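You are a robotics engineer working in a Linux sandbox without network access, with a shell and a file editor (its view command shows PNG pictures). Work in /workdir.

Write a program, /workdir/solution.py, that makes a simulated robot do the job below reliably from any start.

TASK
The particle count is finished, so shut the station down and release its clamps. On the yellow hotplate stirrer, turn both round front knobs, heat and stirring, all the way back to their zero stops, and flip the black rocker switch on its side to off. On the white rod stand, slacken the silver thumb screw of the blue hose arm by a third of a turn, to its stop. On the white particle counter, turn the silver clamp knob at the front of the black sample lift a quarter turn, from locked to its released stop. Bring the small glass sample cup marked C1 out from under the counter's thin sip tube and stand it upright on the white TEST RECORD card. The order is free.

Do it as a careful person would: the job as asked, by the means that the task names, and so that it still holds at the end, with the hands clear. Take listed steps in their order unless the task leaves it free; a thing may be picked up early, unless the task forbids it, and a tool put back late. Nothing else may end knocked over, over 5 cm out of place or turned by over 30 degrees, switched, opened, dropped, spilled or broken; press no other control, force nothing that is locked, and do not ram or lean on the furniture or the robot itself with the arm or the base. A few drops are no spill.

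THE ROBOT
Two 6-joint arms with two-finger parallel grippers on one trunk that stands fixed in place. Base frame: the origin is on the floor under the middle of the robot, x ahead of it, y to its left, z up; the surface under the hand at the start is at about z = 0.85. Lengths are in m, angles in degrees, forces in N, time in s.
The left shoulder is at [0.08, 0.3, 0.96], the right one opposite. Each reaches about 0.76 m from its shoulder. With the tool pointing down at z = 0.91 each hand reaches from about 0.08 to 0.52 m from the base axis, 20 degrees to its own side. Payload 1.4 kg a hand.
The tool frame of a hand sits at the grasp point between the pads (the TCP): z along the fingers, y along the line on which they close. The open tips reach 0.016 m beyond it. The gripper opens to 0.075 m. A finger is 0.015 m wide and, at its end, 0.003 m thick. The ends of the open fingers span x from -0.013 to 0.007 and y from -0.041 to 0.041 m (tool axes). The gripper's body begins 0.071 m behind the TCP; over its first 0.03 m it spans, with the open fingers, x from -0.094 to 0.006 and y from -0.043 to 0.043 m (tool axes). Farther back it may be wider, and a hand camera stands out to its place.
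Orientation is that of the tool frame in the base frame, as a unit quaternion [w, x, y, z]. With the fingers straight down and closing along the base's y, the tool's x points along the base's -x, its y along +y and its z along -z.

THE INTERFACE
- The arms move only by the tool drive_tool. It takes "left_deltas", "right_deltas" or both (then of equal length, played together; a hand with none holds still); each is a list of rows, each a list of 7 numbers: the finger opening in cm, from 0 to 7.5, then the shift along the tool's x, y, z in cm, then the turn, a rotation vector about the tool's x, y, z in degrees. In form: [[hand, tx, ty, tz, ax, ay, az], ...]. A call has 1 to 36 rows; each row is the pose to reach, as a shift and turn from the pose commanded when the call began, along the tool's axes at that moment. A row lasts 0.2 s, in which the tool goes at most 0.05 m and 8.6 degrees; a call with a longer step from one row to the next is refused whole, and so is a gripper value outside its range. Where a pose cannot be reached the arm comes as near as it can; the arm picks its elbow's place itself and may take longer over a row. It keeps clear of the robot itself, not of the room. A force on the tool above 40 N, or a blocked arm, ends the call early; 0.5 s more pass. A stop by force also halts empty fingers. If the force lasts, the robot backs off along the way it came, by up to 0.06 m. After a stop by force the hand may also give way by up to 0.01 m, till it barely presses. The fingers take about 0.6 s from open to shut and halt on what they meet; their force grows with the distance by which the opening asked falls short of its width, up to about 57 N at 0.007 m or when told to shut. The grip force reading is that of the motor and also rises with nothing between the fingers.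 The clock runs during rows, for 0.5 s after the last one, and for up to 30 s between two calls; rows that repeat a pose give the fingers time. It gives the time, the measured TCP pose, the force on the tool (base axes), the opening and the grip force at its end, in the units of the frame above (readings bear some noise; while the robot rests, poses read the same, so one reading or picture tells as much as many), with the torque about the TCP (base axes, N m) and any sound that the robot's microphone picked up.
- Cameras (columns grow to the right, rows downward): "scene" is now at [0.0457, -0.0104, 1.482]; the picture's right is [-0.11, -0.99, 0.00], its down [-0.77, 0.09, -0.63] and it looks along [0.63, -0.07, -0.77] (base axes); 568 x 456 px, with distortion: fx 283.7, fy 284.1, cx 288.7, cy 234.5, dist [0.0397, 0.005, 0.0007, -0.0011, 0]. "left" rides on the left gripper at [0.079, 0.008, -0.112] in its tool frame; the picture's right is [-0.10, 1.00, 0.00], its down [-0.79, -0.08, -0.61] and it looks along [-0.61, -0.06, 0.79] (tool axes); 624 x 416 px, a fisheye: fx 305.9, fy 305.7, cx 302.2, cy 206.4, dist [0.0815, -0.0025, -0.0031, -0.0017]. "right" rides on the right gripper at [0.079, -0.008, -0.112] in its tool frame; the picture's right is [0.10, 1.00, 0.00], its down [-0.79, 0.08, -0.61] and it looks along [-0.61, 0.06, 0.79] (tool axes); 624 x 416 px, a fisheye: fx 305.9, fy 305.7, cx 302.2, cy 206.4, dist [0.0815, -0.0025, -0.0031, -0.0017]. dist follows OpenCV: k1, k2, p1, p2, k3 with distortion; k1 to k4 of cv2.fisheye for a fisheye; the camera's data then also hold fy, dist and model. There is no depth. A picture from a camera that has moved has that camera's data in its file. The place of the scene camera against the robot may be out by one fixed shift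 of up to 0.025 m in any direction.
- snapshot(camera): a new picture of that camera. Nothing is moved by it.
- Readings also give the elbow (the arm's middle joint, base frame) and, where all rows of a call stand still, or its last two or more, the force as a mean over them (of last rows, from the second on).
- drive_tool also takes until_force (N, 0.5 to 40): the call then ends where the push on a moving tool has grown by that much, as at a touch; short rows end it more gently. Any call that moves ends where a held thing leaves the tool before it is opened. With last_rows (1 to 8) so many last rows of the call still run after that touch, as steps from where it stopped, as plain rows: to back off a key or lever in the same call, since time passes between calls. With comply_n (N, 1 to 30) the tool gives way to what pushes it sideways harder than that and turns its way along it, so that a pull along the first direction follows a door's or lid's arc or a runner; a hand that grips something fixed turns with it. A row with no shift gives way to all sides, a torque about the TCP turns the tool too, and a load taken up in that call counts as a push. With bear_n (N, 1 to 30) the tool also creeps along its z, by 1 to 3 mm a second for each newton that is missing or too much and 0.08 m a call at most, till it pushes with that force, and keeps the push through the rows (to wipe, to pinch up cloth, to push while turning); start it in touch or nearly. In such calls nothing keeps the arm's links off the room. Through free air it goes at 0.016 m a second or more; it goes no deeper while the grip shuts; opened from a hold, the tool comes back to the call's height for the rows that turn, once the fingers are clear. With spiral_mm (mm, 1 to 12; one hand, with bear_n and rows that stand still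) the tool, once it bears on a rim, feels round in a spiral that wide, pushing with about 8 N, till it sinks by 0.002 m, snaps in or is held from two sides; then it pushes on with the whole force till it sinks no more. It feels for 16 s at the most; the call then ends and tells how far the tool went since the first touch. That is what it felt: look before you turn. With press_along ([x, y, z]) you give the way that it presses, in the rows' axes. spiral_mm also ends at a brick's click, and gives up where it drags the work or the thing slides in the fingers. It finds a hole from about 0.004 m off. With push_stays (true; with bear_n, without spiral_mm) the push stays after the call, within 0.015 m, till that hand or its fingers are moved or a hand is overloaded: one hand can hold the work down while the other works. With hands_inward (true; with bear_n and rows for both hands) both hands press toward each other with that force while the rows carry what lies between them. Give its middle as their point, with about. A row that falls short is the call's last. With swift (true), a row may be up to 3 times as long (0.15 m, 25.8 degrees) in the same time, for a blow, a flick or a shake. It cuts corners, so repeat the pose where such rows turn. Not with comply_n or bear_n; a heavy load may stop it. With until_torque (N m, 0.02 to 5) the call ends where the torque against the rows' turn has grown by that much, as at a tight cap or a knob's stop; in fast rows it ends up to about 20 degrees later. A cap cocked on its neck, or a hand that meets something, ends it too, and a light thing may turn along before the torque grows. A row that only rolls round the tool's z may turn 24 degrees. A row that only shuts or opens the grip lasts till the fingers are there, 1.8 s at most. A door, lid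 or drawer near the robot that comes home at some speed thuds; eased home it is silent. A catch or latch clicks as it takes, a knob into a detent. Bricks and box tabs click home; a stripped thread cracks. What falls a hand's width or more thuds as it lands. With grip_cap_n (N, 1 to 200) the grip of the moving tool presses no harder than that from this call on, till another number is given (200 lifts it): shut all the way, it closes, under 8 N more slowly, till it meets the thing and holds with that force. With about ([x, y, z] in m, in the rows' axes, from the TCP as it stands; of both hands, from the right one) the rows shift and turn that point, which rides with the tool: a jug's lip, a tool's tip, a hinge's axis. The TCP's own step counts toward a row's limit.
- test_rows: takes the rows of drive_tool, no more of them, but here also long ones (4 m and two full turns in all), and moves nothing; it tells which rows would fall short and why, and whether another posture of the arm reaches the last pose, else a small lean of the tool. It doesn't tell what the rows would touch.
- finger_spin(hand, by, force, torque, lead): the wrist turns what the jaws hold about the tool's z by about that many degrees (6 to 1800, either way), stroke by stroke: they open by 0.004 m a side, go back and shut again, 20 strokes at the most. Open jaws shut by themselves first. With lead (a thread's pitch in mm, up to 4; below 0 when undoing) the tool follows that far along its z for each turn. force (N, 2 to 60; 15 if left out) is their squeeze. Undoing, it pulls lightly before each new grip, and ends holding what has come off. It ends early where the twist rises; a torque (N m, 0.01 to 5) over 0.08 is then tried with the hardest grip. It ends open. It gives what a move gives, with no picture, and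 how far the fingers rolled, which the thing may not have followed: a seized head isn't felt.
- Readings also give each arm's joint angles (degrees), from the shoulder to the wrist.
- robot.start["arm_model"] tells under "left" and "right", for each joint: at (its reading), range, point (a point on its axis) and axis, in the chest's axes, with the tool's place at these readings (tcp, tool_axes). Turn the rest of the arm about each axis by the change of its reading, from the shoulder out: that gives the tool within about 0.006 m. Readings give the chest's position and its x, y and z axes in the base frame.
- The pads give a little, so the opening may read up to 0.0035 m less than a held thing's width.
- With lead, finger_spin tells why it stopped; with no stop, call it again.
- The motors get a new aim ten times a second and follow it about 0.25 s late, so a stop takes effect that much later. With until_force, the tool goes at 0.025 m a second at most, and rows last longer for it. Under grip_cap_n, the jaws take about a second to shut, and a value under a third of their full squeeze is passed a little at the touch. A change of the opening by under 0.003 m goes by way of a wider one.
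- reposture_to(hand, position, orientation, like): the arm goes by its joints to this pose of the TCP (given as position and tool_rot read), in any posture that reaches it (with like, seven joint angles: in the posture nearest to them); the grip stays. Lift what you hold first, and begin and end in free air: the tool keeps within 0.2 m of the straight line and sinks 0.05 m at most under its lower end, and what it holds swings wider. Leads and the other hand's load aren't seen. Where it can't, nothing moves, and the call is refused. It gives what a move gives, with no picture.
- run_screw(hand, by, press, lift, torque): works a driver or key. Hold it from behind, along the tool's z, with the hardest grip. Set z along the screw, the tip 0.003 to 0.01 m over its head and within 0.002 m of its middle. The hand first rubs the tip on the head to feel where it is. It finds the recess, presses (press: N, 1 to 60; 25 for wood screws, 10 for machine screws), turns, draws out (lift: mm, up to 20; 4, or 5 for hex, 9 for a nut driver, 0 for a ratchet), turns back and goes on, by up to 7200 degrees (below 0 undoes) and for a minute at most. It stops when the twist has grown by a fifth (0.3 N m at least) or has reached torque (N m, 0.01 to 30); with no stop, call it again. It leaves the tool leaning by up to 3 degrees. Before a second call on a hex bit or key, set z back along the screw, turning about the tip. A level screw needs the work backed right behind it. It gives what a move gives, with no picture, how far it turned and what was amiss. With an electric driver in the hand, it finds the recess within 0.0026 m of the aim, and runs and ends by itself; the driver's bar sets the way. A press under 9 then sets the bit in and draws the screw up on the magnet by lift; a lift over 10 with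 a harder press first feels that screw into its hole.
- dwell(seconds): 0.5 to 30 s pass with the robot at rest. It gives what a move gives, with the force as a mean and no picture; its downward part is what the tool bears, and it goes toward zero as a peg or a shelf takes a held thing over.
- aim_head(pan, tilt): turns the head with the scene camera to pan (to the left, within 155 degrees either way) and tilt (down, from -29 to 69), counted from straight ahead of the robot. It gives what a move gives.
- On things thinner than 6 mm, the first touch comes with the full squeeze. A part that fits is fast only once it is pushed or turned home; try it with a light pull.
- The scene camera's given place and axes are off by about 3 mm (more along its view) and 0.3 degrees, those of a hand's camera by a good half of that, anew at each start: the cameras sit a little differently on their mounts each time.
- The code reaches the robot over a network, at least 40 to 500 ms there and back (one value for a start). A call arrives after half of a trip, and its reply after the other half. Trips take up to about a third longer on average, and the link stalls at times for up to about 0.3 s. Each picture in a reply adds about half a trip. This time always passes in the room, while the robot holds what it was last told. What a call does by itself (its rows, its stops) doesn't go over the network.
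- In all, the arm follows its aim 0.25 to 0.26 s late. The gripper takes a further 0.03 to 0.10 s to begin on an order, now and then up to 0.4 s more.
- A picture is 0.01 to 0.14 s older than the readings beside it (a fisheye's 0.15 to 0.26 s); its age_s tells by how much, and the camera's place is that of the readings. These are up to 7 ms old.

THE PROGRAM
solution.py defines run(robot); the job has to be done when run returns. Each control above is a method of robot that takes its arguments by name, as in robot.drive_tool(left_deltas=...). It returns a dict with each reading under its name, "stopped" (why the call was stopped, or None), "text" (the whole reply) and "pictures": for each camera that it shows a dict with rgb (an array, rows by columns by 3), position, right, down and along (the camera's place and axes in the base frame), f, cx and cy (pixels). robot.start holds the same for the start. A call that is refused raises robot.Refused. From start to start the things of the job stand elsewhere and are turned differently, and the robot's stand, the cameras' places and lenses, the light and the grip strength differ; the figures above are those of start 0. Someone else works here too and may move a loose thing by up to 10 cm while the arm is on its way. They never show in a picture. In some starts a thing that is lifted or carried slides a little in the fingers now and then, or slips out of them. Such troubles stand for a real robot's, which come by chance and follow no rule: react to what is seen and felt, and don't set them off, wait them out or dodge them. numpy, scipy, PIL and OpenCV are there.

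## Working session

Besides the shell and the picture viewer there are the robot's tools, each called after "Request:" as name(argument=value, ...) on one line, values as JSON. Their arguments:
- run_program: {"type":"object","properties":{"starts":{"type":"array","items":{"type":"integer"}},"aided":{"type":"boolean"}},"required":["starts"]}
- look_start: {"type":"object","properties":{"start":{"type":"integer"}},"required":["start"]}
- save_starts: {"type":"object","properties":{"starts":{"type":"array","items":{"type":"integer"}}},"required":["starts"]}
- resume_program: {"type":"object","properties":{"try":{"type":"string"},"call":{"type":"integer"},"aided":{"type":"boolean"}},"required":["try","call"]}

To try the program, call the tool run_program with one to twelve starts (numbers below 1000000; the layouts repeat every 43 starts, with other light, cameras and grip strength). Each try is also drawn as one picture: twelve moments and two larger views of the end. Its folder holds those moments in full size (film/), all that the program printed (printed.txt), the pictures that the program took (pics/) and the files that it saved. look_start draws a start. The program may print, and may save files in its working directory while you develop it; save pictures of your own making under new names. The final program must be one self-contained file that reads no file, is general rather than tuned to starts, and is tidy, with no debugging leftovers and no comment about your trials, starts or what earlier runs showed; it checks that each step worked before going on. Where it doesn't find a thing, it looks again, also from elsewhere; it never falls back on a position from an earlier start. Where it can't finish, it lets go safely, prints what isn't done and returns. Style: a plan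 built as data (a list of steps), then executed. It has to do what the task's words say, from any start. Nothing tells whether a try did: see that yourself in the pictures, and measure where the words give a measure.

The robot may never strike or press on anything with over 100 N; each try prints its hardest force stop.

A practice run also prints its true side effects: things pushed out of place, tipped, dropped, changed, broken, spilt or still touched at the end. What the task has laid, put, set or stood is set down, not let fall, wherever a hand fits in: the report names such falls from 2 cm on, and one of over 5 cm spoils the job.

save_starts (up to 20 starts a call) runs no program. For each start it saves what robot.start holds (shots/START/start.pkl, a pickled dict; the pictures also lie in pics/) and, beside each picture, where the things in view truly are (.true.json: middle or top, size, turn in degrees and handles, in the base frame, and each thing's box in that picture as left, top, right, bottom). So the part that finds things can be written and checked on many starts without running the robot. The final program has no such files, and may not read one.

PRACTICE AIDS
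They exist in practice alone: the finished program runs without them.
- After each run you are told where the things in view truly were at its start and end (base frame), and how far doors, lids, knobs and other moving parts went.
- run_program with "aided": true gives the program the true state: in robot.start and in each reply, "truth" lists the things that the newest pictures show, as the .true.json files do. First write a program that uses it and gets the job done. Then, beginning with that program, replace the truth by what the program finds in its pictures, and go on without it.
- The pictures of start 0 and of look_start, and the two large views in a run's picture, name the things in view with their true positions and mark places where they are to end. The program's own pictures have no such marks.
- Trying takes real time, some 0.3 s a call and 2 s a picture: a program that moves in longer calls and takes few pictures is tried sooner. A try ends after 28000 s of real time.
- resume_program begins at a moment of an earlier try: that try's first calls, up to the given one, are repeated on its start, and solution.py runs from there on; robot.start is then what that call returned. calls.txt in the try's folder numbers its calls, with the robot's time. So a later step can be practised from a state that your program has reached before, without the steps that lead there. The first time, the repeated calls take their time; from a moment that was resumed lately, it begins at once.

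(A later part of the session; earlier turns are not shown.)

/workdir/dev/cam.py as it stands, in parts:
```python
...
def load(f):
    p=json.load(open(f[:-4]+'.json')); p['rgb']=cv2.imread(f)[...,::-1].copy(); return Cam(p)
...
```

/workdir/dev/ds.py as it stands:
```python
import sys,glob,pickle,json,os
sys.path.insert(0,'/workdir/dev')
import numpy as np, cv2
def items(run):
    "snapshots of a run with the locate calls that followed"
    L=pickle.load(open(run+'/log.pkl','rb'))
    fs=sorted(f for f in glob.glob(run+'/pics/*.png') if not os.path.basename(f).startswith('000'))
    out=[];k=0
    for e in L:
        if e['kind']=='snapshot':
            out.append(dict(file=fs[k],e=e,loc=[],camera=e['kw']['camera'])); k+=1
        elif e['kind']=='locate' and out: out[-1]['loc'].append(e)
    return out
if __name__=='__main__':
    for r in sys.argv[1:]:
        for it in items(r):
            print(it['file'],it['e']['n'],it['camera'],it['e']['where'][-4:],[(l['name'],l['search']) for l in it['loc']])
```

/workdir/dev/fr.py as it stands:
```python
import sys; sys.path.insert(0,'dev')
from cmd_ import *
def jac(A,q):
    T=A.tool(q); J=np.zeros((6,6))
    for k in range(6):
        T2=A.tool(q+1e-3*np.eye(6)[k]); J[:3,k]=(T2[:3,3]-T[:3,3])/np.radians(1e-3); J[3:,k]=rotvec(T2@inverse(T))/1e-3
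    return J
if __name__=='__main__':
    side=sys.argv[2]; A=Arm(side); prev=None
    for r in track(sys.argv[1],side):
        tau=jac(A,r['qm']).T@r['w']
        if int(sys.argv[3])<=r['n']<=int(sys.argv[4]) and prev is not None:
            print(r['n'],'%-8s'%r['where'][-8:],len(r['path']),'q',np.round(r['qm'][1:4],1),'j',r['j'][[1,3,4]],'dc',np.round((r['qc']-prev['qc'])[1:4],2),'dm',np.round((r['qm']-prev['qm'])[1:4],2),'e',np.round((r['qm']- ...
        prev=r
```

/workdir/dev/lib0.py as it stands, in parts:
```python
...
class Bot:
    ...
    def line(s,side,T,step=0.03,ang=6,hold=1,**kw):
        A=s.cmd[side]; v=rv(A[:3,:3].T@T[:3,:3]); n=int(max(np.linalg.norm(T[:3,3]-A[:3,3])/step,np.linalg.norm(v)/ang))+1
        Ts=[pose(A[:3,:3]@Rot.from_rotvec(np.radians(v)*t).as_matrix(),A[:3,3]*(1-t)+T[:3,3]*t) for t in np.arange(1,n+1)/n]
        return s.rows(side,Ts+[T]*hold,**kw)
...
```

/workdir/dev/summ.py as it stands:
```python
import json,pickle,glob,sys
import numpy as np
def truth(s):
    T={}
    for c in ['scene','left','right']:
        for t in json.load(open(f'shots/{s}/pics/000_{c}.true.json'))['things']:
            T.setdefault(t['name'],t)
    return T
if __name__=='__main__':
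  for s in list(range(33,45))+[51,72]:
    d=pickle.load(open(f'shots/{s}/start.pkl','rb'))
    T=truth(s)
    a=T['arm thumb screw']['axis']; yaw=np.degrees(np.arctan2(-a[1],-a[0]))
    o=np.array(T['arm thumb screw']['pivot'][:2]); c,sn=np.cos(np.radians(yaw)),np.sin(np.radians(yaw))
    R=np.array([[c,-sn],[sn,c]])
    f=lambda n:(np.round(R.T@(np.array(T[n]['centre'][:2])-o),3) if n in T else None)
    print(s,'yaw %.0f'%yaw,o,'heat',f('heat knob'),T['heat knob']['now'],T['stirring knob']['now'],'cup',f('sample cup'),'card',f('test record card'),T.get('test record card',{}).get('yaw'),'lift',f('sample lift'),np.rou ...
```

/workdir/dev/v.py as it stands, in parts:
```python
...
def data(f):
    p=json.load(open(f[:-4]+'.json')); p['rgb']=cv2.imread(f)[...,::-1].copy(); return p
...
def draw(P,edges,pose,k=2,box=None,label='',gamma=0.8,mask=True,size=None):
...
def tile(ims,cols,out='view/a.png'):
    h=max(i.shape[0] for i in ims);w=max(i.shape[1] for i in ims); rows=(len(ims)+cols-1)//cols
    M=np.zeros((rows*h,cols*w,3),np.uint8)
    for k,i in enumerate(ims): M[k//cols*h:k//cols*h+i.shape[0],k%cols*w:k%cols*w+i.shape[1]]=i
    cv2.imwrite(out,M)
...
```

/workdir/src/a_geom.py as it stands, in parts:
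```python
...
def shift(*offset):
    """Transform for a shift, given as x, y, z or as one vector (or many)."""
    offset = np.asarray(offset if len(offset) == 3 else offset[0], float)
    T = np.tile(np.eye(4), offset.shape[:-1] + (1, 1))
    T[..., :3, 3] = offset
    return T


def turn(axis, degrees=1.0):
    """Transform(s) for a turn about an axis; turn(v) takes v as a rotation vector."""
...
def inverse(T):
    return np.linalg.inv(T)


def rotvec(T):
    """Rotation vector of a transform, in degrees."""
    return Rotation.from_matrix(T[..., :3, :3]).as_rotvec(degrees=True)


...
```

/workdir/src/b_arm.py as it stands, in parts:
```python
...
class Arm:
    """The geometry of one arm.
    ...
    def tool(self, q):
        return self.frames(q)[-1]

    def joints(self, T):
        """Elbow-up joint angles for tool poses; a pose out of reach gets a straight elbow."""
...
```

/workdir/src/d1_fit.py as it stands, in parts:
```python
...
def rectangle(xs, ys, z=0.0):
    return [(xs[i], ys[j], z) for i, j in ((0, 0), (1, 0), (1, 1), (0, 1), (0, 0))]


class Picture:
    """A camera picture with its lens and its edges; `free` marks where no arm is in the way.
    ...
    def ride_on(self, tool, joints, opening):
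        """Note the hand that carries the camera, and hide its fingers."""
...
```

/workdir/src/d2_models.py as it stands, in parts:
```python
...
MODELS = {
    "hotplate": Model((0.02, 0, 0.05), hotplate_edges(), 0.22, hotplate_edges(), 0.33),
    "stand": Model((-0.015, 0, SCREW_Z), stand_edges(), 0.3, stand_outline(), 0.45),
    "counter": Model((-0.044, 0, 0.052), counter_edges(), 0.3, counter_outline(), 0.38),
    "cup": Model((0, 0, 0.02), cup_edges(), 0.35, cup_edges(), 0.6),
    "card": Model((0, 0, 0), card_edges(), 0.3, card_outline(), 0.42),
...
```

```bash
cd /workdir && cat src/a_geom.py src/b_arm.py > solution.py && cat >> solution.py <<'EOF'

import pickle
def run(robot):
    A = Arm('left'); rng = np.random.default_rng(1); log = []
    def rep(o):
        w, x, y, z = o['left_tool_rot']
        return shift(o['left_position']) @ turn(Rotation.from_quat([x, y, z, w]).as_rotvec(degrees=True))
    print(robot.start['arm_model']['left'])
    o = robot.drive_tool(left_deltas=[[7.5, 0, 0, -k * 3, 0, 0, 0] for k in range(1, 8)])
    for P in ([20, 10, 85, 55, 0, 0], [35, 35, 60, 20, 10, 20], [35, 52, 32, 20, 10, 20]):
        q = np.array(P, float); C = A.tool(q)
        x, y, z, w = Rotation.from_matrix(C[:3, :3]).as_quat()
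        o = robot.reposture_to(hand='left', position=C[:3, 3].tolist(), orientation=[w, x, y, z])
        print(o['text'][-300:], C[:3, 3], o['left_position'])
        log.append(dict(P=P, kind='r', qc=q, qm=A.joints(rep(o)), j=o['left_joint angles'], t=o['time']))
        way = np.ones(6)
        for i in range(70):
            way = np.where(rng.random(6) < 0.3, -way, way)
            way = np.where(np.abs(q - P) > 5, -np.sign(q - P), way)
            step = way * rng.choice([0.15, 0.3, 0.6, 1.0, 2.0, 3.0], 6)
            n = int(np.abs(step).max() / 1.2) + 1
            qs = q + step * np.r_[np.arange(1, n + 1) / n, 1][:, None]
            S = inverse(C) @ A.tool(qs)
            o = robot.drive_tool(left_deltas=np.c_[np.full(len(S), 7.5), 100 * S[:, :3, 3], rotvec(S)].tolist())
            if o['stopped']: print(o['stopped']); break
            q = qs[-1]; C = A.tool(q)
            log.append(dict(P=P, kind='d', qc=q, qm=A.joints(rep(o)), j=o['left_joint angles'], t=o['time'], F=o['left_wrist_force']))
            if i % 3 == 0:
                o = robot.dwell(seconds=1.5)
                log.append(dict(P=P, kind='w', qc=q, qm=A.joints(rep(o)), j=o['left_joint angles'], t=o['time'], F=o['left_wrist_force']))
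    pickle.dump(log, open('fr.pkl', 'wb')); print(' ' * 2500)
EOF
```

```text
(no output)
```

Request:
run_program(starts=[96,87], aided=true)

```text
start 96: the program ran to its end; ended at 512 s after 286 calls; force stops 0; side effects: none; picture: runs/012_start96/film.png
truly, at the start (base frame, m): heat knob middle [0.648, 0.191, 0.901], turned to 120.0 degrees (shut 0.0, open 270.0); stirring knob middle [0.651, 0.107, 0.901], turned to 135.0 degrees (shut 0.0, open 270.0); arm thumb screw middle [0.755, -0.008, 1.152], turned to 0.0 degrees (shut 0.0, open 120.0); lift clamp knob middle [0.643, -0.394, 0.902], turned to 0.0 degrees (shut 0.0, open 90.0); sample cup middle [0.667, -0.278, 0.892], turned 152.0 degrees; test record card middle [0.533, 0.028, 0.851], turned -44.0 degrees; sample lift middle [0.684, -0.352, 0.884], slid to -0.0 (shut 0.0, open 0.035); control key middle [0.613, -0.542, 0.873], slid to -0.0 (shut 0.0, open 0.003); function key middle [0.616, -0.563, 0.873], slid to -0.0 (shut 0.0, open 0.003); shift key middle [0.633, -0.549, 0.874], slid to -0.0 (shut 0.0, open 0.003); caps lock key middle [0.651, -0.541, 0.876], slid to -0.0 (shut 0.0, open 0.003); system key middle [0.618, -0.582, 0.873], slid to -0.0 (shut 0.0, open 0.003); tab key middle [0.67, -0.537, 0.878], slid to -0.0 (shut 0.0, open 0.003); letter z key middle [0.637, -0.579, 0.874], slid to -0.0 (shut 0.0, open 0.003); grave key middle [0.688, -0.53, 0.88], slid to -0.0 (shut 0.0, open 0.003); letter a key middle [0.654, -0.567, 0.876], slid to -0.0 (shut 0.0, open 0.003)
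truly, at the end (base frame, m): heat knob middle [0.648, 0.191, 0.901], turned to 120.0 degrees (shut 0.0, open 270.0); stirring knob middle [0.651, 0.107, 0.901], turned to 135.0 degrees (shut 0.0, open 270.0); arm thumb screw middle [0.755, -0.008, 1.152], turned to 0.0 degrees (shut 0.0, open 120.0); lift clamp knob middle [0.643, -0.394, 0.902], turned to 0.0 degrees (shut 0.0, open 90.0); sample cup middle [0.667, -0.278, 0.892], turned 152.0 degrees; test record card middle [0.533, 0.028, 0.851], turned -44.0 degrees; sample lift middle [0.684, -0.352, 0.884], slid to -0.0 (shut 0.0, open 0.035); control key middle [0.613, -0.542, 0.873], slid to -0.0 (shut 0.0, open 0.003); function key middle [0.616, -0.563, 0.873], slid to -0.0 (shut 0.0, open 0.003); shift key middle [0.633, -0.549, 0.874], slid to -0.0 (shut 0.0, open 0.003); caps lock key middle [0.651, -0.541, 0.876], slid to -0.0 (shut 0.0, open 0.003); system key middle [0.618, -0.582, 0.873], slid to -0.0 (shut 0.0, open 0.003); tab key middle [0.67, -0.537, 0.878], slid to -0.0 (shut 0.0, open 0.003); letter z key middle [0.637, -0.579, 0.874], slid to -0.0 (shut 0.0, open 0.003); grave key middle [0.688, -0.53, 0.88], slid to -0.0 (shut 0.0, open 0.003); letter a key middle [0.654, -0.567, 0.876], slid to -0.0 (shut 0.0, open 0.003)
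truly, parts that move: heat knob turns from 0 (shut) to 270 (open) degrees: 120 at the start, 120 to 120 on the way, 120 at the end; stirring knob turns from 0 (shut) to 270 (open) degrees: 135 at the start, 135 to 135 on the way, 135 at the end; arm thumb screw turns from 0 (shut) to 120 (open) degrees: 0 at the start, 0 to 0 on the way, 0 at the end; lift clamp knob turns from 0 (shut) to 90 (open) degrees: 0 at the start, 0 to 0 on the way, 0 at the end; sample lift slides from 0 (shut) to 35 (open) mm: -0 at the start, -0 to -0 on the way, -0 at the end; control key slides from 0 (shut) to 3 (open) mm: -0 at the start, -0 to -0 on the way, -0 at the end; function key slides from 0 (shut) to 3 (open) mm: -0 at the start, -0 to -0 on the way, -0 at the end; shift key slides from 0 (shut) to 3 (open) mm: -0 at the start, -0 to -0 on the way, -0 at the end

start 87: the program ran to its end; ended at 488 s after 286 calls; force stops 0; side effects: none; picture: runs/012_start87/film.png
truly, at the start (base frame, m): heat knob middle [0.558, -0.499, 0.901], turned to 120.0 degrees (shut 0.0, open 270.0); stirring knob middle [0.501, -0.561, 0.901], turned to 135.0 degrees (shut 0.0, open 270.0); stirrer power switch middle [0.697, -0.54, 0.902], turned to 13.0 degrees (shut -13.0, open 13.0); arm thumb screw middle [0.493, -0.717, 1.152], turned to 0.0 degrees (shut 0.0, open 120.0); lift clamp knob middle [0.141, -0.91, 0.902], turned to 0.0 degrees (shut 0.0, open 90.0); sample cup middle [0.209, -0.864, 0.892], turned -146.0 degrees; test record card middle [0.216, -0.66, 0.851], turned -62.0 degrees; sample lift middle [0.199, -0.909, 0.884], slid to -0.0 (shut 0.0, open 0.035); tube stand middle [0.535, -0.815, 1.21], turned -135.0 degrees; control key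 middle [0.015, -0.993, 0.873], slid to -0.0 (shut 0.0, open 0.003); shift key middle [0.024, -1.012, 0.874], slid to -0.0 (shut 0.0, open 0.003); caps lock key middle [0.042, -1.02, 0.876], slid to -0.0 (shut 0.0, open 0.003); tab key middle [0.059, -1.03, 0.878], slid to -0.0 (shut 0.0, open 0.003); function key middle [0.002, -1.01, 0.873], slid to -0.0 (shut 0.0, open 0.003); grave key middle [0.076, -1.038, 0.88], slid to -0.0 (shut 0.0, open 0.003); one key middle [0.065, -1.053, 0.88], slid to -0.0 (shut 0.0, open 0.003)
truly, at the end (base frame, m): heat knob middle [0.558, -0.499, 0.901], turned to 120.0 degrees (shut 0.0, open 270.0); stirring knob middle [0.501, -0.561, 0.901], turned to 135.0 degrees (shut 0.0, open 270.0); stirrer power switch middle [0.697, -0.54, 0.902], turned to 13.0 degrees (shut -13.0, open 13.0); arm thumb screw middle [0.493, -0.717, 1.152], turned to 0.0 degrees (shut 0.0, open 120.0); lift clamp knob middle [0.141, -0.91, 0.902], turned to 0.0 degrees (shut 0.0, open 90.0); sample cup middle [0.209, -0.864, 0.892], turned -146.0 degrees; test record card middle [0.216, -0.66, 0.851], turned -62.0 degrees; sample lift middle [0.199, -0.909, 0.884], slid to -0.0 (shut 0.0, open 0.035); tube stand middle [0.535, -0.815, 1.21], turned -135.0 degrees; control key middle [0.015, -0.993, 0.873], slid to -0.0 (shut 0.0, open 0.003); shift key middle [0.024, -1.012, 0.874], slid to -0.0 (shut 0.0, open 0.003); caps lock key middle [0.042, -1.02, 0.876], slid to -0.0 (shut 0.0, open 0.003); tab key middle [0.059, -1.03, 0.878], slid to -0.0 (shut 0.0, open 0.003); function key middle [0.002, -1.01, 0.873], slid to -0.0 (shut 0.0, open 0.003); grave key middle [0.076, -1.038, 0.88], slid to -0.0 (shut 0.0, open 0.003); one key middle [0.065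, -1.053, 0.88], slid to -0.0 (shut 0.0, open 0.003)
truly, parts that move: heat knob turns from 0 (shut) to 270 (open) degrees: 120 at the start, 120 to 120 on the way, 120 at the end; stirring knob turns from 0 (shut) to 270 (open) degrees: 135 at the start, 135 to 135 on the way, 135 at the end; stirrer power switch turns from -13 (shut) to 13 (open) degrees: 13 at the start, 13 to 13 on the way, 13 at the end; arm thumb screw turns from 0 (shut) to 120 (open) degrees: 0 at the start, 0 to 0 on the way, 0 at the end; lift clamp knob turns from 0 (shut) to 90 (open) degrees: 0 at the start, 0 to 0 on the way, 0 at the end; sample lift slides from 0 (shut) to 35 (open) mm: -0 at the start, -0 to -0 on the way, -0 at the end; control key slides from 0 (shut) to 3 (open) mm: -0 at the start, -0 to -0 on the way, -0 at the end; shift key slides from 0 (shut) to 3 (open) mm: -0 at the start, -0 to -0 on the way, -0 at the end
```

```bash
cd /workdir && head -c 2200 runs/012_start96/printed.txt; cat > dev/fr2.py <<'EOF'
import pickle,numpy as np,sys
from PIL import Image,ImageDraw
np.set_printoptions(suppress=True,precision=2,linewidth=200)
W,H=260,130
im=Image.new('RGB',(W*6,H*6),'white'); D=ImageDraw.Draw(im)
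for a,run in enumerate(['012_start96','012_start87']):
    L=pickle.load(open('runs/%s/fr.pkl'%run,'rb'))
    Ps=[]
    for e in L:
        if e['P'] not in Ps: Ps.append(e['P'])
    for b,P in enumerate(Ps):
        E=[e for e in L if e['P']==P]
        creep=np.array([E[i]['qm']-E[i-1]['qm'] for i in range(1,len(E)) if E[i]['kind']=='w'])
        print(run,P,'creep rms',np.sqrt((creep**2).mean(0)),'max',np.abs(creep).max(0))
        dj=np.array([np.array(e['j'])[[0,1,3,4]]-e['qm'][:4] for e in E]); print('   j-qm',dj.mean(0),dj.std(0))
        for j in range(6):
            x0,y0=j*W,(a*3+b)*H
            D.rectangle([x0,y0,x0+W-1,y0+H-1],outline='gray'); D.line([x0,y0+H/2,x0+W,y0+H/2],fill='lightgray'); D.line([x0+W/2,y0,x0+W/2,y0+H],fill='lightgray')
            for v in (-1,1): D.line([x0,y0+H/2+v*25,x0+W,y0+H/2+v*25],fill='#eef')
            for i in range(1,len(E)):
                if E[i]['kind']!='d': continue
                dm=E[i]['qm'][j]-E[i-1]['qm'][j]; e=E[i]['qc'][j]-E[i]['qm'][j]; dc=E[i]['qc'][j]-E[i-1]['qc'][j]
                x=x0+W/2+dm*35; y=y0+H/2-e*25
                D.ellipse([x-2,y-2,x+2,y+2],fill='red' if dc>0 else 'blue')
im.save('view/fr.png')
EOF
python dev/fr2.py
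```

```text
{'at': [-0.19, 26.57, 0.0, 93.48, 59.74, 89.61, -0.28], 'range': [[-148.0, 173.0], [-88.0, 118.0], [0.0, 0.0], [2.0, 175.0], [-88.0, 88.0], [2.0, 178.0], [-118.0, 118.0]], 'point': [[0.06, 0.3, -0.0409], [0.08, 0.3, 0.0], [0.08, 0.3, 0.0], [0.1981, 0.3004, 0.2361], [0.4402, 0.3013, 0.1654], [0.48, 0.3014, 0.0915], [0.4406, 0.301, 0.0561]], 'axis': [[0.0, 0.0, -1.0], [-0.0034, 1.0, 0.0], [0.0, 0.0, 0.0], [-0.0034, 1.0, 0.0], [-0.0034, 1.0, 0.0], [1.0, 0.0034, 0.0037], [-0.0037, 0.0069, 1.0]], 'slides': [False, False, False, False, False, False, False], 'tcp': [0.3971, 0.3002, -0.0751], 'tool_axes': [[-1.0, 0.0015, -0.0037], [0.0015, 1.0, -0.0069], [0.0037, -0.0069, -1.0]]}
.03, -0.01]
right_opening: 0.0752
right_grasp_force: 0.1
right_joint angles: [0.4, 26.7, 0.0, 93.3, 59.7, 90.4, -0.3]
right_elbow: [0.1992, -0.2986, 1.1932]
chest position: [-0.0, 0.0001, 0.96]
chest axes: [[1.0, 0.0001, 0.0], [-0.0001, 1.0, -0.0001], [0.0, 0.0001, 1.0]]
head pan, tilt: [-3.9, 48.0] [0.43291333 0.43572935 1.02881198] [0.4346, 0.4365, 1.0288]
ft_torque: [0.03, 0.0, 0.02]
right_opening: 0.0752
right_grasp_force: 0.0
right_joint angles: [0.3, 26.7, 0.0, 93.3, 59.8, 90.4, -0.3]
right_elbow: [0.1992, -0.2986, 1.1932]
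chest position: [-0.0, 0.0, 0.96]
chest axes: [[1.0, 0.0, 0.0], [0.0, 1.0, 0.0], [0.0, 0.0, 1.0]]
head pan, tilt: [-3.9, 48.0] [0.57631767 0.64449576 1.07585042] [0.5754, 0.6419, 1.0753]
torque: [-0.01, -0.01, 0.01]
right_opening: 0.0752
right_grasp_force: 0.0
right_joint angles: [0.3, 26.7, 0.0, 93.3, 59.8, 90.4, -0.3]
right_elbow: [0.1992, -0.2986, 1.1932]
chest position: [-0.0, 0.0, 0.96]
chest axes: [[1.0, 0.0, 0.0], [0.0, 1.0, 0.0], [0.0, 0.0, 1.0]]
head pan, tilt: [-3.9, 48.0] [0.63162477 0.68322221 1.10966848] [0.6323, 0.6808, 1.1176]
                                                                                                                                                                                                                                                                                                                                                                                                                                                    012_start96 [20, 10, 85, 55, 0, 0] creep rms [0.03 0.04 0.06 0.06 0.05 0.05] max [0.08 0.1  0.13 0.16 0.16 0.12]
   j-qm [-40.85  -0.06  -0.05   0.11] [6.79 0.05 0.07 0.06]
012_start96 [35, 35, 60, 20, 10, 20] creep rms [0.03 0.05 0.14 0.11 0.12 0.06] max [0.06 0.14 0.47 0.24 0.26 0.17]
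   j-qm [-68.77  -0.15   0.19  -0.03] [6.14 0.05 0.11 0.1 ]
012_start96 [35, 52, 32, 20, 10, 20] creep rms [0.05 0.12 0.28 0.18 0.1  0.05] max [0.15 0.3  0.59 0.48 0.24 0.13]
   j-qm [-69.47  -0.35   0.62  -0.27] [7.01 0.13 0.28 0.18]
012_start87 [20, 10, 85, 55, 0, 0] creep rms [0.02 0.04 0.07 0.07 0.05 0.03] max [0.08 0.11 0.2  0.2  0.19 0.1 ]
   j-qm [-40.85  -0.06  -0.03   0.1 ] [6.71 0.06 0.09 0.08]
012_start87 [35, 35, 60, 20, 10, 20] creep rms [0.03 0.07 0.15 0.12 0.1  0.05] max [0.09 0.27 0.46 0.39 0.35 0.13]
   j-qm [-68.8   -0.15   0.17  -0.01] [6.16 0.06 0.13 0.12]
012_start87 [35, 52, 32, 20, 10, 20] creep rms [0.02 0.08 0.18 0.14 0.07 0.04] max [0.06 0.22 0.49 0.43 0.21 0.12]
   j-qm [-69.48  -0.36   0.65  -0.29] [7.   0.14 0.3  0.21]
```

View /workdir/view/fr.png

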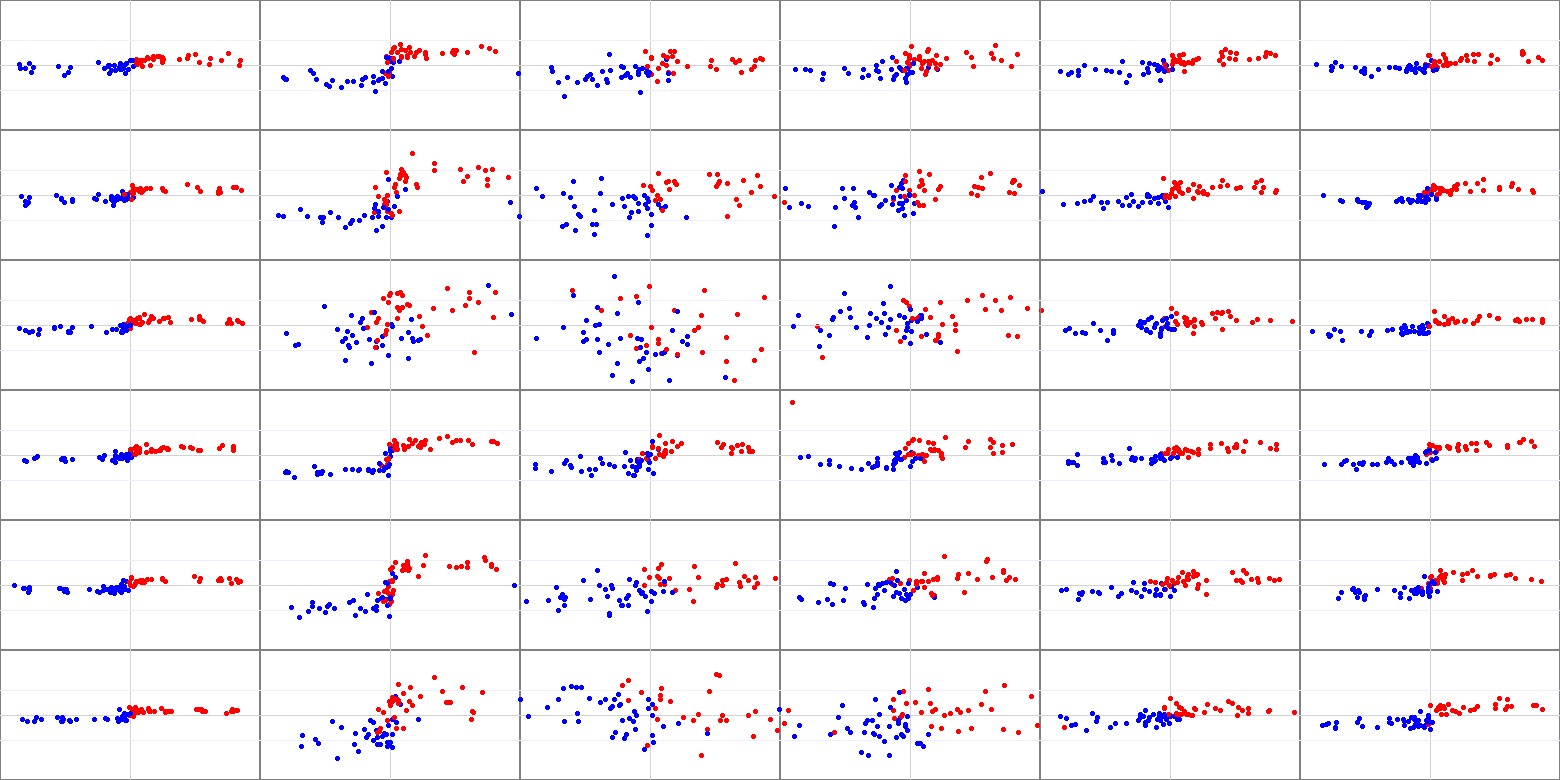

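```bash
cd /workdir && cat > dev/fr3.py <<'EOF'
import sys; sys.path.insert(0,'dev')
from fr import *
np.set_printoptions(suppress=True,precision=2,linewidth=200)
A=Arm('left')
for run in ['012_start96','012_start87']:
    L=pickle.load(open('runs/%s/fr.pkl'%run,'rb'))
    Ps=[]
    for e in L:
        if e['P'] not in Ps: Ps.append(e['P'])
    for P in Ps:
        E=[e for e in L if e['P']==P]
        Xs=[];Ys=[];Zs=[]
        for i in range(1,len(E)):
            if E[i]['kind']!='d': continue
            dj=(np.array(E[i]['j'])-E[i-1]['j'])[[1,3,4]]; dc=(E[i]['qc']-E[i-1]['qc'])[1:4]
            C,M=A.tool(E[i]['qc']),A.tool(E[i]['qm']); R=turn(Z,E[i]['qc'][0])[:3,:3]
            d=1000*R.T@(M[:3,3]-C[:3,3]); r=R.T@rotvec(M@inverse(C))
            Zs.append([*dc,*dj,d[0],d[2],r[1],*(E[i]['qm']-E[i]['qc'])[1:4]])
        Zs=np.array(Zs); S=np.clip(Zs[:,3:6]/0.3,-1,1); ok=(np.abs(Zs[:,3])>0.3)
        X_=np.c_[S,np.ones(len(S))][ok]; B=np.linalg.lstsq(X_,Zs[ok,6:9],rcond=None)[0]; res=Zs[ok,6:9]-X_@B
        print(run,P,ok.sum(),'radial,z,pitch coef',B.T.round(2).tolist(),'res',res.std(0),'all',Zs[:,6:9].std(0))
        if run=='012_start96' and P[2]==32: print(Zs[:40])
EOF
python dev/fr3.py
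```

```text
012_start96 [20, 10, 85, 55, 0, 0] 46 radial,z,pitch coef [[-0.79, 0.79, 0.74, -0.47], [3.36, 1.96, 0.5, -1.33], [-0.54, -0.35, -0.18, 0.23]] res [0.96 1.41 0.27] all [1.61 4.14 0.73]
012_start96 [35, 35, 60, 20, 10, 20] 40 radial,z,pitch coef [[-1.49, 0.47, 0.52, 0.02], [7.96, 2.18, 0.67, -2.3], [-0.85, -0.25, -0.19, 0.27]] res [1.22 2.18 0.28] all [1.8  7.73 0.86]
012_start96 [35, 52, 32, 20, 10, 20] 50 radial,z,pitch coef [[-0.57, -0.12, -0.09, 0.22], [4.41, -1.89, 2.15, -2.82], [-0.38, 0.13, -0.23, 0.26]] res [1.47 6.21 0.61] all [1.67 7.92 0.76]
[[ -0.15   0.6    3.     0.6    0.1    3.8    0.18  -1.03  -0.01  -0.24   0.73  -0.56]
 [  0.6    0.15  -0.6    0.1    0.6   -0.8   -0.68   2.5   -0.42  -0.72   1.14  -0.85]
 [  0.15   0.15  -0.15   0.3   -0.6    0.3   -0.96   4.75  -0.44  -0.59   0.43  -0.38]
 [  3.     0.6   -1.     2.2    2.6   -2.    -1.75   2.21  -0.31  -1.31   2.24  -1.26]
 [ -2.     3.    -0.6   -0.2    2.2    0.3   -0.33 -15.65   1.59   0.45   1.48  -0.38]
 [ -0.3    0.15   0.15  -0.8   -0.4    0.2   -0.59  -5.66   0.63  -0.08   0.95  -0.28]
 [ -0.6    0.6    0.6   -0.7   -0.1    0.8   -0.45  -0.33   0.01  -0.27   0.58  -0.3 ]
 [ -0.15  -1.     0.3    0.1   -2.2    0.8    0.59   7.23  -0.79   0.08  -1.2    0.39]
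 [ -2.    -0.6   -3.    -1.2    1.    -3.3    1.9  -14.43   1.35   0.91   0.47   0.06]
 [  0.15  -2.    -1.    -0.6   -1.    -1.6    1.02 -11.36   1.03   0.12   1.55  -0.65]
 [  1.    -0.3    0.15  -0.1   -0.1   -0.1   -1.85   1.22  -0.15  -1.04   1.78  -0.88]
 [  0.15  -0.3   -0.3    0.7   -1.3    0.2   -0.68   0.51  -0.04  -0.35   0.57  -0.26]
 [ -2.    -0.6    0.15  -0.9   -0.3    0.2    2.49 -14.41   1.35   0.69   0.91  -0.22]
 [ -1.    -0.6   -0.6   -1.6    0.1   -0.7    1.35 -12.06   1.28   0.17   1.36  -0.21]
 [  0.15  -0.3    0.6   -0.5    0.3   -0.1    0.4   -8.18   0.72  -0.5    2.23  -0.99]
 [ -2.    -0.3    3.    -1.    -1.6    3.4    2.88 -10.72   0.83   0.41   1.08  -0.65]
 [ -0.6   -2.     3.    -1.6   -1.1    2.8   -0.03  -5.41   0.48  -0.75   2.27  -1.  ]
 [  0.6   -0.15  -3.     0.3   -1.4   -2.5   -2.41   5.23  -0.46  -0.8    0.59  -0.22]
 [ -1.    -0.3   -3.     0.4   -0.3   -2.6    2.79 -11.41   1.3    0.55   0.53   0.23]
 [  0.15   0.6   -1.     0.2    0.9   -1.6    3.35 -11.11   0.98   0.38   1.11  -0.55]
 [  0.3   -0.3   -0.3   -0.5   -1.1   -0.1   -0.98   3.8   -0.44  -0.24  -0.04  -0.19]
 [  0.6   -2.    -3.    -0.1   -1.1   -3.3   -2.68   5.59  -0.49  -0.9    0.77  -0.37]
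 [ -0.6   -0.3    2.     0.9   -1.5    2.7    1.44  -3.41   0.43   0.62  -0.7    0.44]
 [  3.     0.6    0.3    1.7    1.6    0.3   -2.75   4.1   -0.02  -0.59   0.1    0.45]
 [ -0.6    0.3    0.6    0.5   -0.7    0.6    0.86  -1.93   0.32   0.67  -1.05   0.61]
 [  1.    -0.6    3.     0.2    2.3    1.5    1.64  -9.74   0.88  -0.27   2.09  -1.  ]
 [  1.    -1.     3.     0.    -1.1    3.    -1.75   2.88  -0.38  -1.25   2.01  -1.12]
 [  0.3    3.    -0.15   0.6    3.6   -0.3   -0.89  -4.94   0.31  -1.19   3.1   -1.53]
 [  2.    -0.3   -3.     2.2   -2.9   -1.5   -3.28   8.13  -0.53  -1.08   0.55   0.02]
 [ -1.    -2.    -0.15   0.2   -1.6   -0.6    1.88  -7.43   0.6    0.56   0.08   0.1 ]
 [ -0.6    3.    -1.    -0.2    1.8   -0.2    1.33  -5.05   0.51   0.59  -0.41   0.39]
 [ -1.     2.     1.    -0.4    1.5    0.9    2.7   -7.38   0.46   0.91  -0.37  -0.03]
 [  0.6   -2.     0.3   -0.7   -1.2   -0.3    0.2    3.47  -0.47  -0.08  -0.19  -0.27]
 [  3.    -0.6    3.     1.8    0.4    2.3   -1.81  11.91  -1.41  -1.45   1.2   -1.19]
 [  2.     0.3    2.     2.6   -0.1    2.6   -0.93   6.28  -0.65  -0.9    0.81  -0.58]
 [  1.     3.     0.15   1.3    3.     0.1   -0.15   2.47  -0.37  -0.65   0.98  -0.75]
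 [ -0.6    0.6    0.3   -0.3    0.5    0.6   -0.67  -1.08   0.1   -0.5    1.16  -0.62]
 [ -0.15   2.    -0.15   0.8    1.3    0.2    0.55  -8.15   0.65   0.6    0.22  -0.14]
 [ -0.15  -2.    -0.15  -1.2   -1.8   -0.1   -0.81   2.02  -0.17  -0.36   0.32  -0.06]
 [ -0.3   -0.15  -0.3   -0.2   -0.4   -0.4    0.1    2.82  -0.2   -0.02  -0.47   0.28]]
012_start87 [20, 10, 85, 55, 0, 0] 43 radial,z,pitch coef [[-1.16, 1.28, 0.98, -0.01], [3.51, 2.57, 0.37, -1.04], [-0.47, -0.47, -0.23, 0.16]] res [0.69 1.05 0.23] all [1.72 4.5  0.76]
012_start87 [35, 35, 60, 20, 10, 20] 40 radial,z,pitch coef [[-1.71, 0.54, 0.96, 0.22], [8.08, 3.26, 1.03, -1.36], [-0.8, -0.42, -0.29, 0.16]] res [0.87 2.   0.28] all [1.6  8.18 0.94]
012_start87 [35, 52, 32, 20, 10, 20] 38 radial,z,pitch coef [[-1.72, 0.28, 0.47, 0.4], [8.65, 1.91, 0.62, -2.21], [-0.76, -0.29, -0.2, 0.27]] res [0.99 3.34 0.41] all [1.8  8.41 0.83]
```

```bash
cd /workdir && sed -n 1,40p dev/g1.py; sed -n 20,40p dev/v.py; grep -n "press\|switch" runs/009_start1/printed.txt | head -8 | cut -c1-170; ls runs/011_start57/pics | head -40 | tr '\n' ' '
```

```text
from v import *
from summ import truth
def places(s):
    T=truth(s); a=T['arm thumb screw']['axis']; yaw=np.degrees(np.arctan2(-a[1],-a[0])); St=on_bench(*T['arm thumb screw']['pivot'][:2],yaw)
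    P={'stand':St,'hotplate':St@shift(-0.117,0.157,0)@turn(Z,2.7),'counter':St@shift(-0.085,-0.386,0)}
    if 'sample cup' in T: c=T['sample cup']['centre']; P['cup']=shift(c[0],c[1],0.874)
    if 'test record card' in T: c=T['test record card']; P['card']=on_bench(*c['centre'][:2],c['yaw'])
    return P
def startpic(s):
    d=pickle.load(open(f'shots/{s}/start.pkl','rb')); P=Picture('scene',d['pictures']['scene'])
    for side in SIDES:
        h=H(d,side); c,r=Arm(side).balls(Arm(side).joints(h.pose),0.075); P.hide_balls(c[0],r)
    return P
def err(T,U,p=(0,0,0)): return np.r_[1000*(carry(T,p)-carry(U,p)),wrap(heading(T)-heading(U))].round(0)
if __name__=='__main__':
    for s in map(int,sys.argv[1:]):
        P=startpic(s); B=Belief(); B.take_in(P); tr=places(s); out='%2d'%s; t=time.time()
        for n in LANDMARKS:
            G=landmark_guesses(P,n); f=None
            for i,g in enumerate(G):
                f=B.search(P,n,MODELS[n].far,g,standing(0.015 if n=='hotplate' else 0.005,4))
                if f: break
            out+=' | %s %s'%(n[:2],('#%d %.2f %3.0f'%(i,f.share,f.support) if f else 'NONE of %d'%len(G)))
        for n in B.origin: out+=' '+str(err(B.pose(n),tr[n]))
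        print(out,'%.1fs'%(time.time()-t),flush=True)
def draw(P,edges,pose,k=2,box=None,label='',gamma=0.8,mask=True,size=None):
    px,left,off,st,w=P.match(edges,pose,2.0) if edges is not None else (np.zeros((0,2)),)*5
    if box is None: box=(0,0,*P.size)
    elif isinstance(box,(int,float)):
        c=P.project(carry(pose,[P.pivot]))[0]; box=(int(c[0]-box),int(c[1]-box),int(c[0]+box),int(c[1]+box))
    u0,v0,u1,v1=box
    if size: k=size/(u1-u0)
    M=np.array([[k,0,-k*u0+(k-1)/2],[0,k,-k*v0+(k-1)/2]],float)
    im=(255*(P.rgb[...,::-1]/255.)**gamma).astype(np.uint8)
    if mask:
        b=cv2.morphologyEx(P.free,cv2.MORPH_GRADIENT,np.ones((2,2),np.uint8))>0; im[b]=(255,0,255)
    im=cv2.warpAffine(im,M,(int(round((u1-u0)*k)),int(round((v1-v0)*k))),flags=cv2.INTER_CUBIC)
    for p,o,s,ww in zip(px,off,st,w):
        if ww>0:
            good=s*np.exp(-.5*o*o)>0.4
            cv2.circle(im,tuple(int(a) for a in np.round((M[:,:2]@p+M[:,2])*4)),5 if k>1.2 else 3,(0,200,0) if good else (0,0,255),-1,cv2.LINE_AA,2)
    cv2.putText(im,label,(3,12),0,0.42,(255,255,255),3); cv2.putText(im,label,(3,12),0,0.42,(200,0,0),1)
    return im
def tile(ims,cols,out='view/a.png'):
    h=max(i.shape[0] for i in ims);w=max(i.shape[1] for i in ims); rows=(len(ims)+cols-1)//cols
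    M=np.zeros((rows*h,cols*w,3),np.uint8)
55: 61   97.5 r run>switch_off>travel                        lag [-1.6 -0.5  6.3] rot [ 0.  -0.   0.2] op 8.7 F [-14.1, 0.9, -1.5] M [-0.01, -0.07, 0.05]
57: 64  100.3 r switch_off>settle>glide                      lag [-1.7  0.9 -7.8] rot [ 0.6  0.4 -0.7] op 0.0 F [-11.9, 2.7, -0.7] M [0.0, 0.07, -0.09]
58: 65  101.3 r switch_off>settle>glide                      lag [ 2.4 -0.5 -3.8] rot [-0.4  0.1  0.2] op 0.0 F [-1.0, 1.2, -2.4] M [0.02, 0.0, 0.0]
59: 66  102.3 r switch_off>settle>glide                      lag [-1.9  0.1 -4. ] rot [ 0.   0.4 -0.4] op 0.0 F [1.9, -0.6, -0.7] M [0.03, -0.06, 0.08]
60: 67  103.3 r switch_off>settle>glide                      lag [0.7 0.4 1.8] rot [-0.2 -0.  -0.1] op 0.0 F [-4.1, 0.4, -0.6] M [0.0, 0.01, 0.04]
62: 70  105.9 r switch_off>settle>glide                      lag [ -3.   -0.6 -12.4] rot [ 0.9  0.8 -0.9] op 0.0 F [9.7, -1.9, -0.8] M [0.01, 0.12, -0.03]
63: 71  107.1 r switch_off>settle>glide                      lag [ 5.8 -1.5 32.8] rot [-1.3 -2.8  2.9] op 0.0 F [5.6, -0.8, 0.6] M [-0.03, -0.02, -0.04]
64:Not done: switch the hotplate off (the right arm does not get to its place)
000_left.json 000_left.png 000_right.json 000_right.png 000_scene.json 000_scene.png 007_scene.json 007_scene.png 011_left.json 011_left.png 015_left.json 015_left.png 018_left.json 018_left.png 033_left.json 033_left.png 036_left.json 036_left.png 040_left.json 040_left.png 043_left.json 043_left.png 064_left.json 064_left.png 068_left.json 068_left.png 071_left.json 071_left.png 084_left.json 084_left.png 089_right.json 089_right.png 092_right.json 092_right.png 096_right.json 096_right.png 131_right.json 131_right.png 134_right.json 134_right.png 
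```

```bash
cd /workdir && cat > dev/lp.py <<'EOF'
from v import *
def shots(run):
    """pictures of a run of the new program, with believed camera frame and fitted pose"""
    L=pickle.load(open(run+'/log.pkl','rb')); out={}; T={}
    files=sorted(f for f in glob.glob(run+'/pics/*.png') if not os.path.basename(f).startswith('000'))
    k=0
    for e in L:
        if e['kind']=='fit': out[e['n']].fits.append(e); continue
        for t in e['out'].get('truth') or []: T[t['name']]=t
        if e['kind']=='snapshot':
            cam=e['kw']['camera']
            while not files[k].endswith(cam+'.png'): k+=1
            f=files[k]; k+=1
            P=Picture(cam,data(f))
            if cam!='scene':
                h=H(e['reading'],cam); P.ride_on(h.pose,Arm(cam).joints(h.pose),h.opening)
            P.fits=[]; P.truth=dict(T); P.file=f; P.n=e['n']; out[e['n']]=P
    return out
def show(P,i=-1,half=None,size=None,k=1,dots=True,point=None):
    f=P.fits[i]; P.frame=f['frame']; m=MODELS[f['name']]; P.pivot=point or m.pivot
    E=m.near if P.fisheye else m.far
    return draw(P,E if dots else None,f['pose'],k=k,box=half,size=size,label='%d %s %.2f'%(P.n,f['name'],f['share']),mask=False)
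EOF
cat > /tmp/a.py <<'EOF'
import sys; sys.path.insert(0,'/workdir/dev')
from lp import *
ims=[]
for run,ns in (('011_start57',(54,57)),('011_start48',(54,59)),('011_start96',(76,79))):
    S=shots('runs/'+run)
    for n in ns: ims.append(show(S[n],half=45,size=330,dots=False,point=(0.1275,0.105,0.052)))
tile(ims,3)
S=shots('runs/011_start87')
ims=[show(S[n],i=0,k=1) for n in S if 95<n<128 and S[n].fits][:6]
print([(n,[(f['name'],round(f['share'],2)) for f in S[n].fits]) for n in S if 90<n<136])
tile(ims,3,'view/b.png')
EOF
python /tmp/a.py
```

```text
[(93, [('stand', np.float64(0.63))]), (96, [('counter', np.float64(0.67)), ('cup', np.float64(0.82)), ('cup', np.float64(0.82))]), (99, [('card', np.float64(0.44)), ('card', np.float64(0.44))]), (103, [('card', np.float64(0.61)), ('card', np.float64(0.61))]), (107, [('card', np.float64(0.13))]), (110, [('card', np.float64(0.14))]), (114, [('card', np.float64(0.44)), ('card', np.float64(0.43))]), (117, [('card', np.float64(0.15))]), (120, [('card', np.float64(0.13))]), (124, [('card', np.float64(0.41))]), (127, [('card', np.float64(0.4))]), (132, [('card', np.float64(0.39))]), (135, [('card', np.float64(0.0))])]
```

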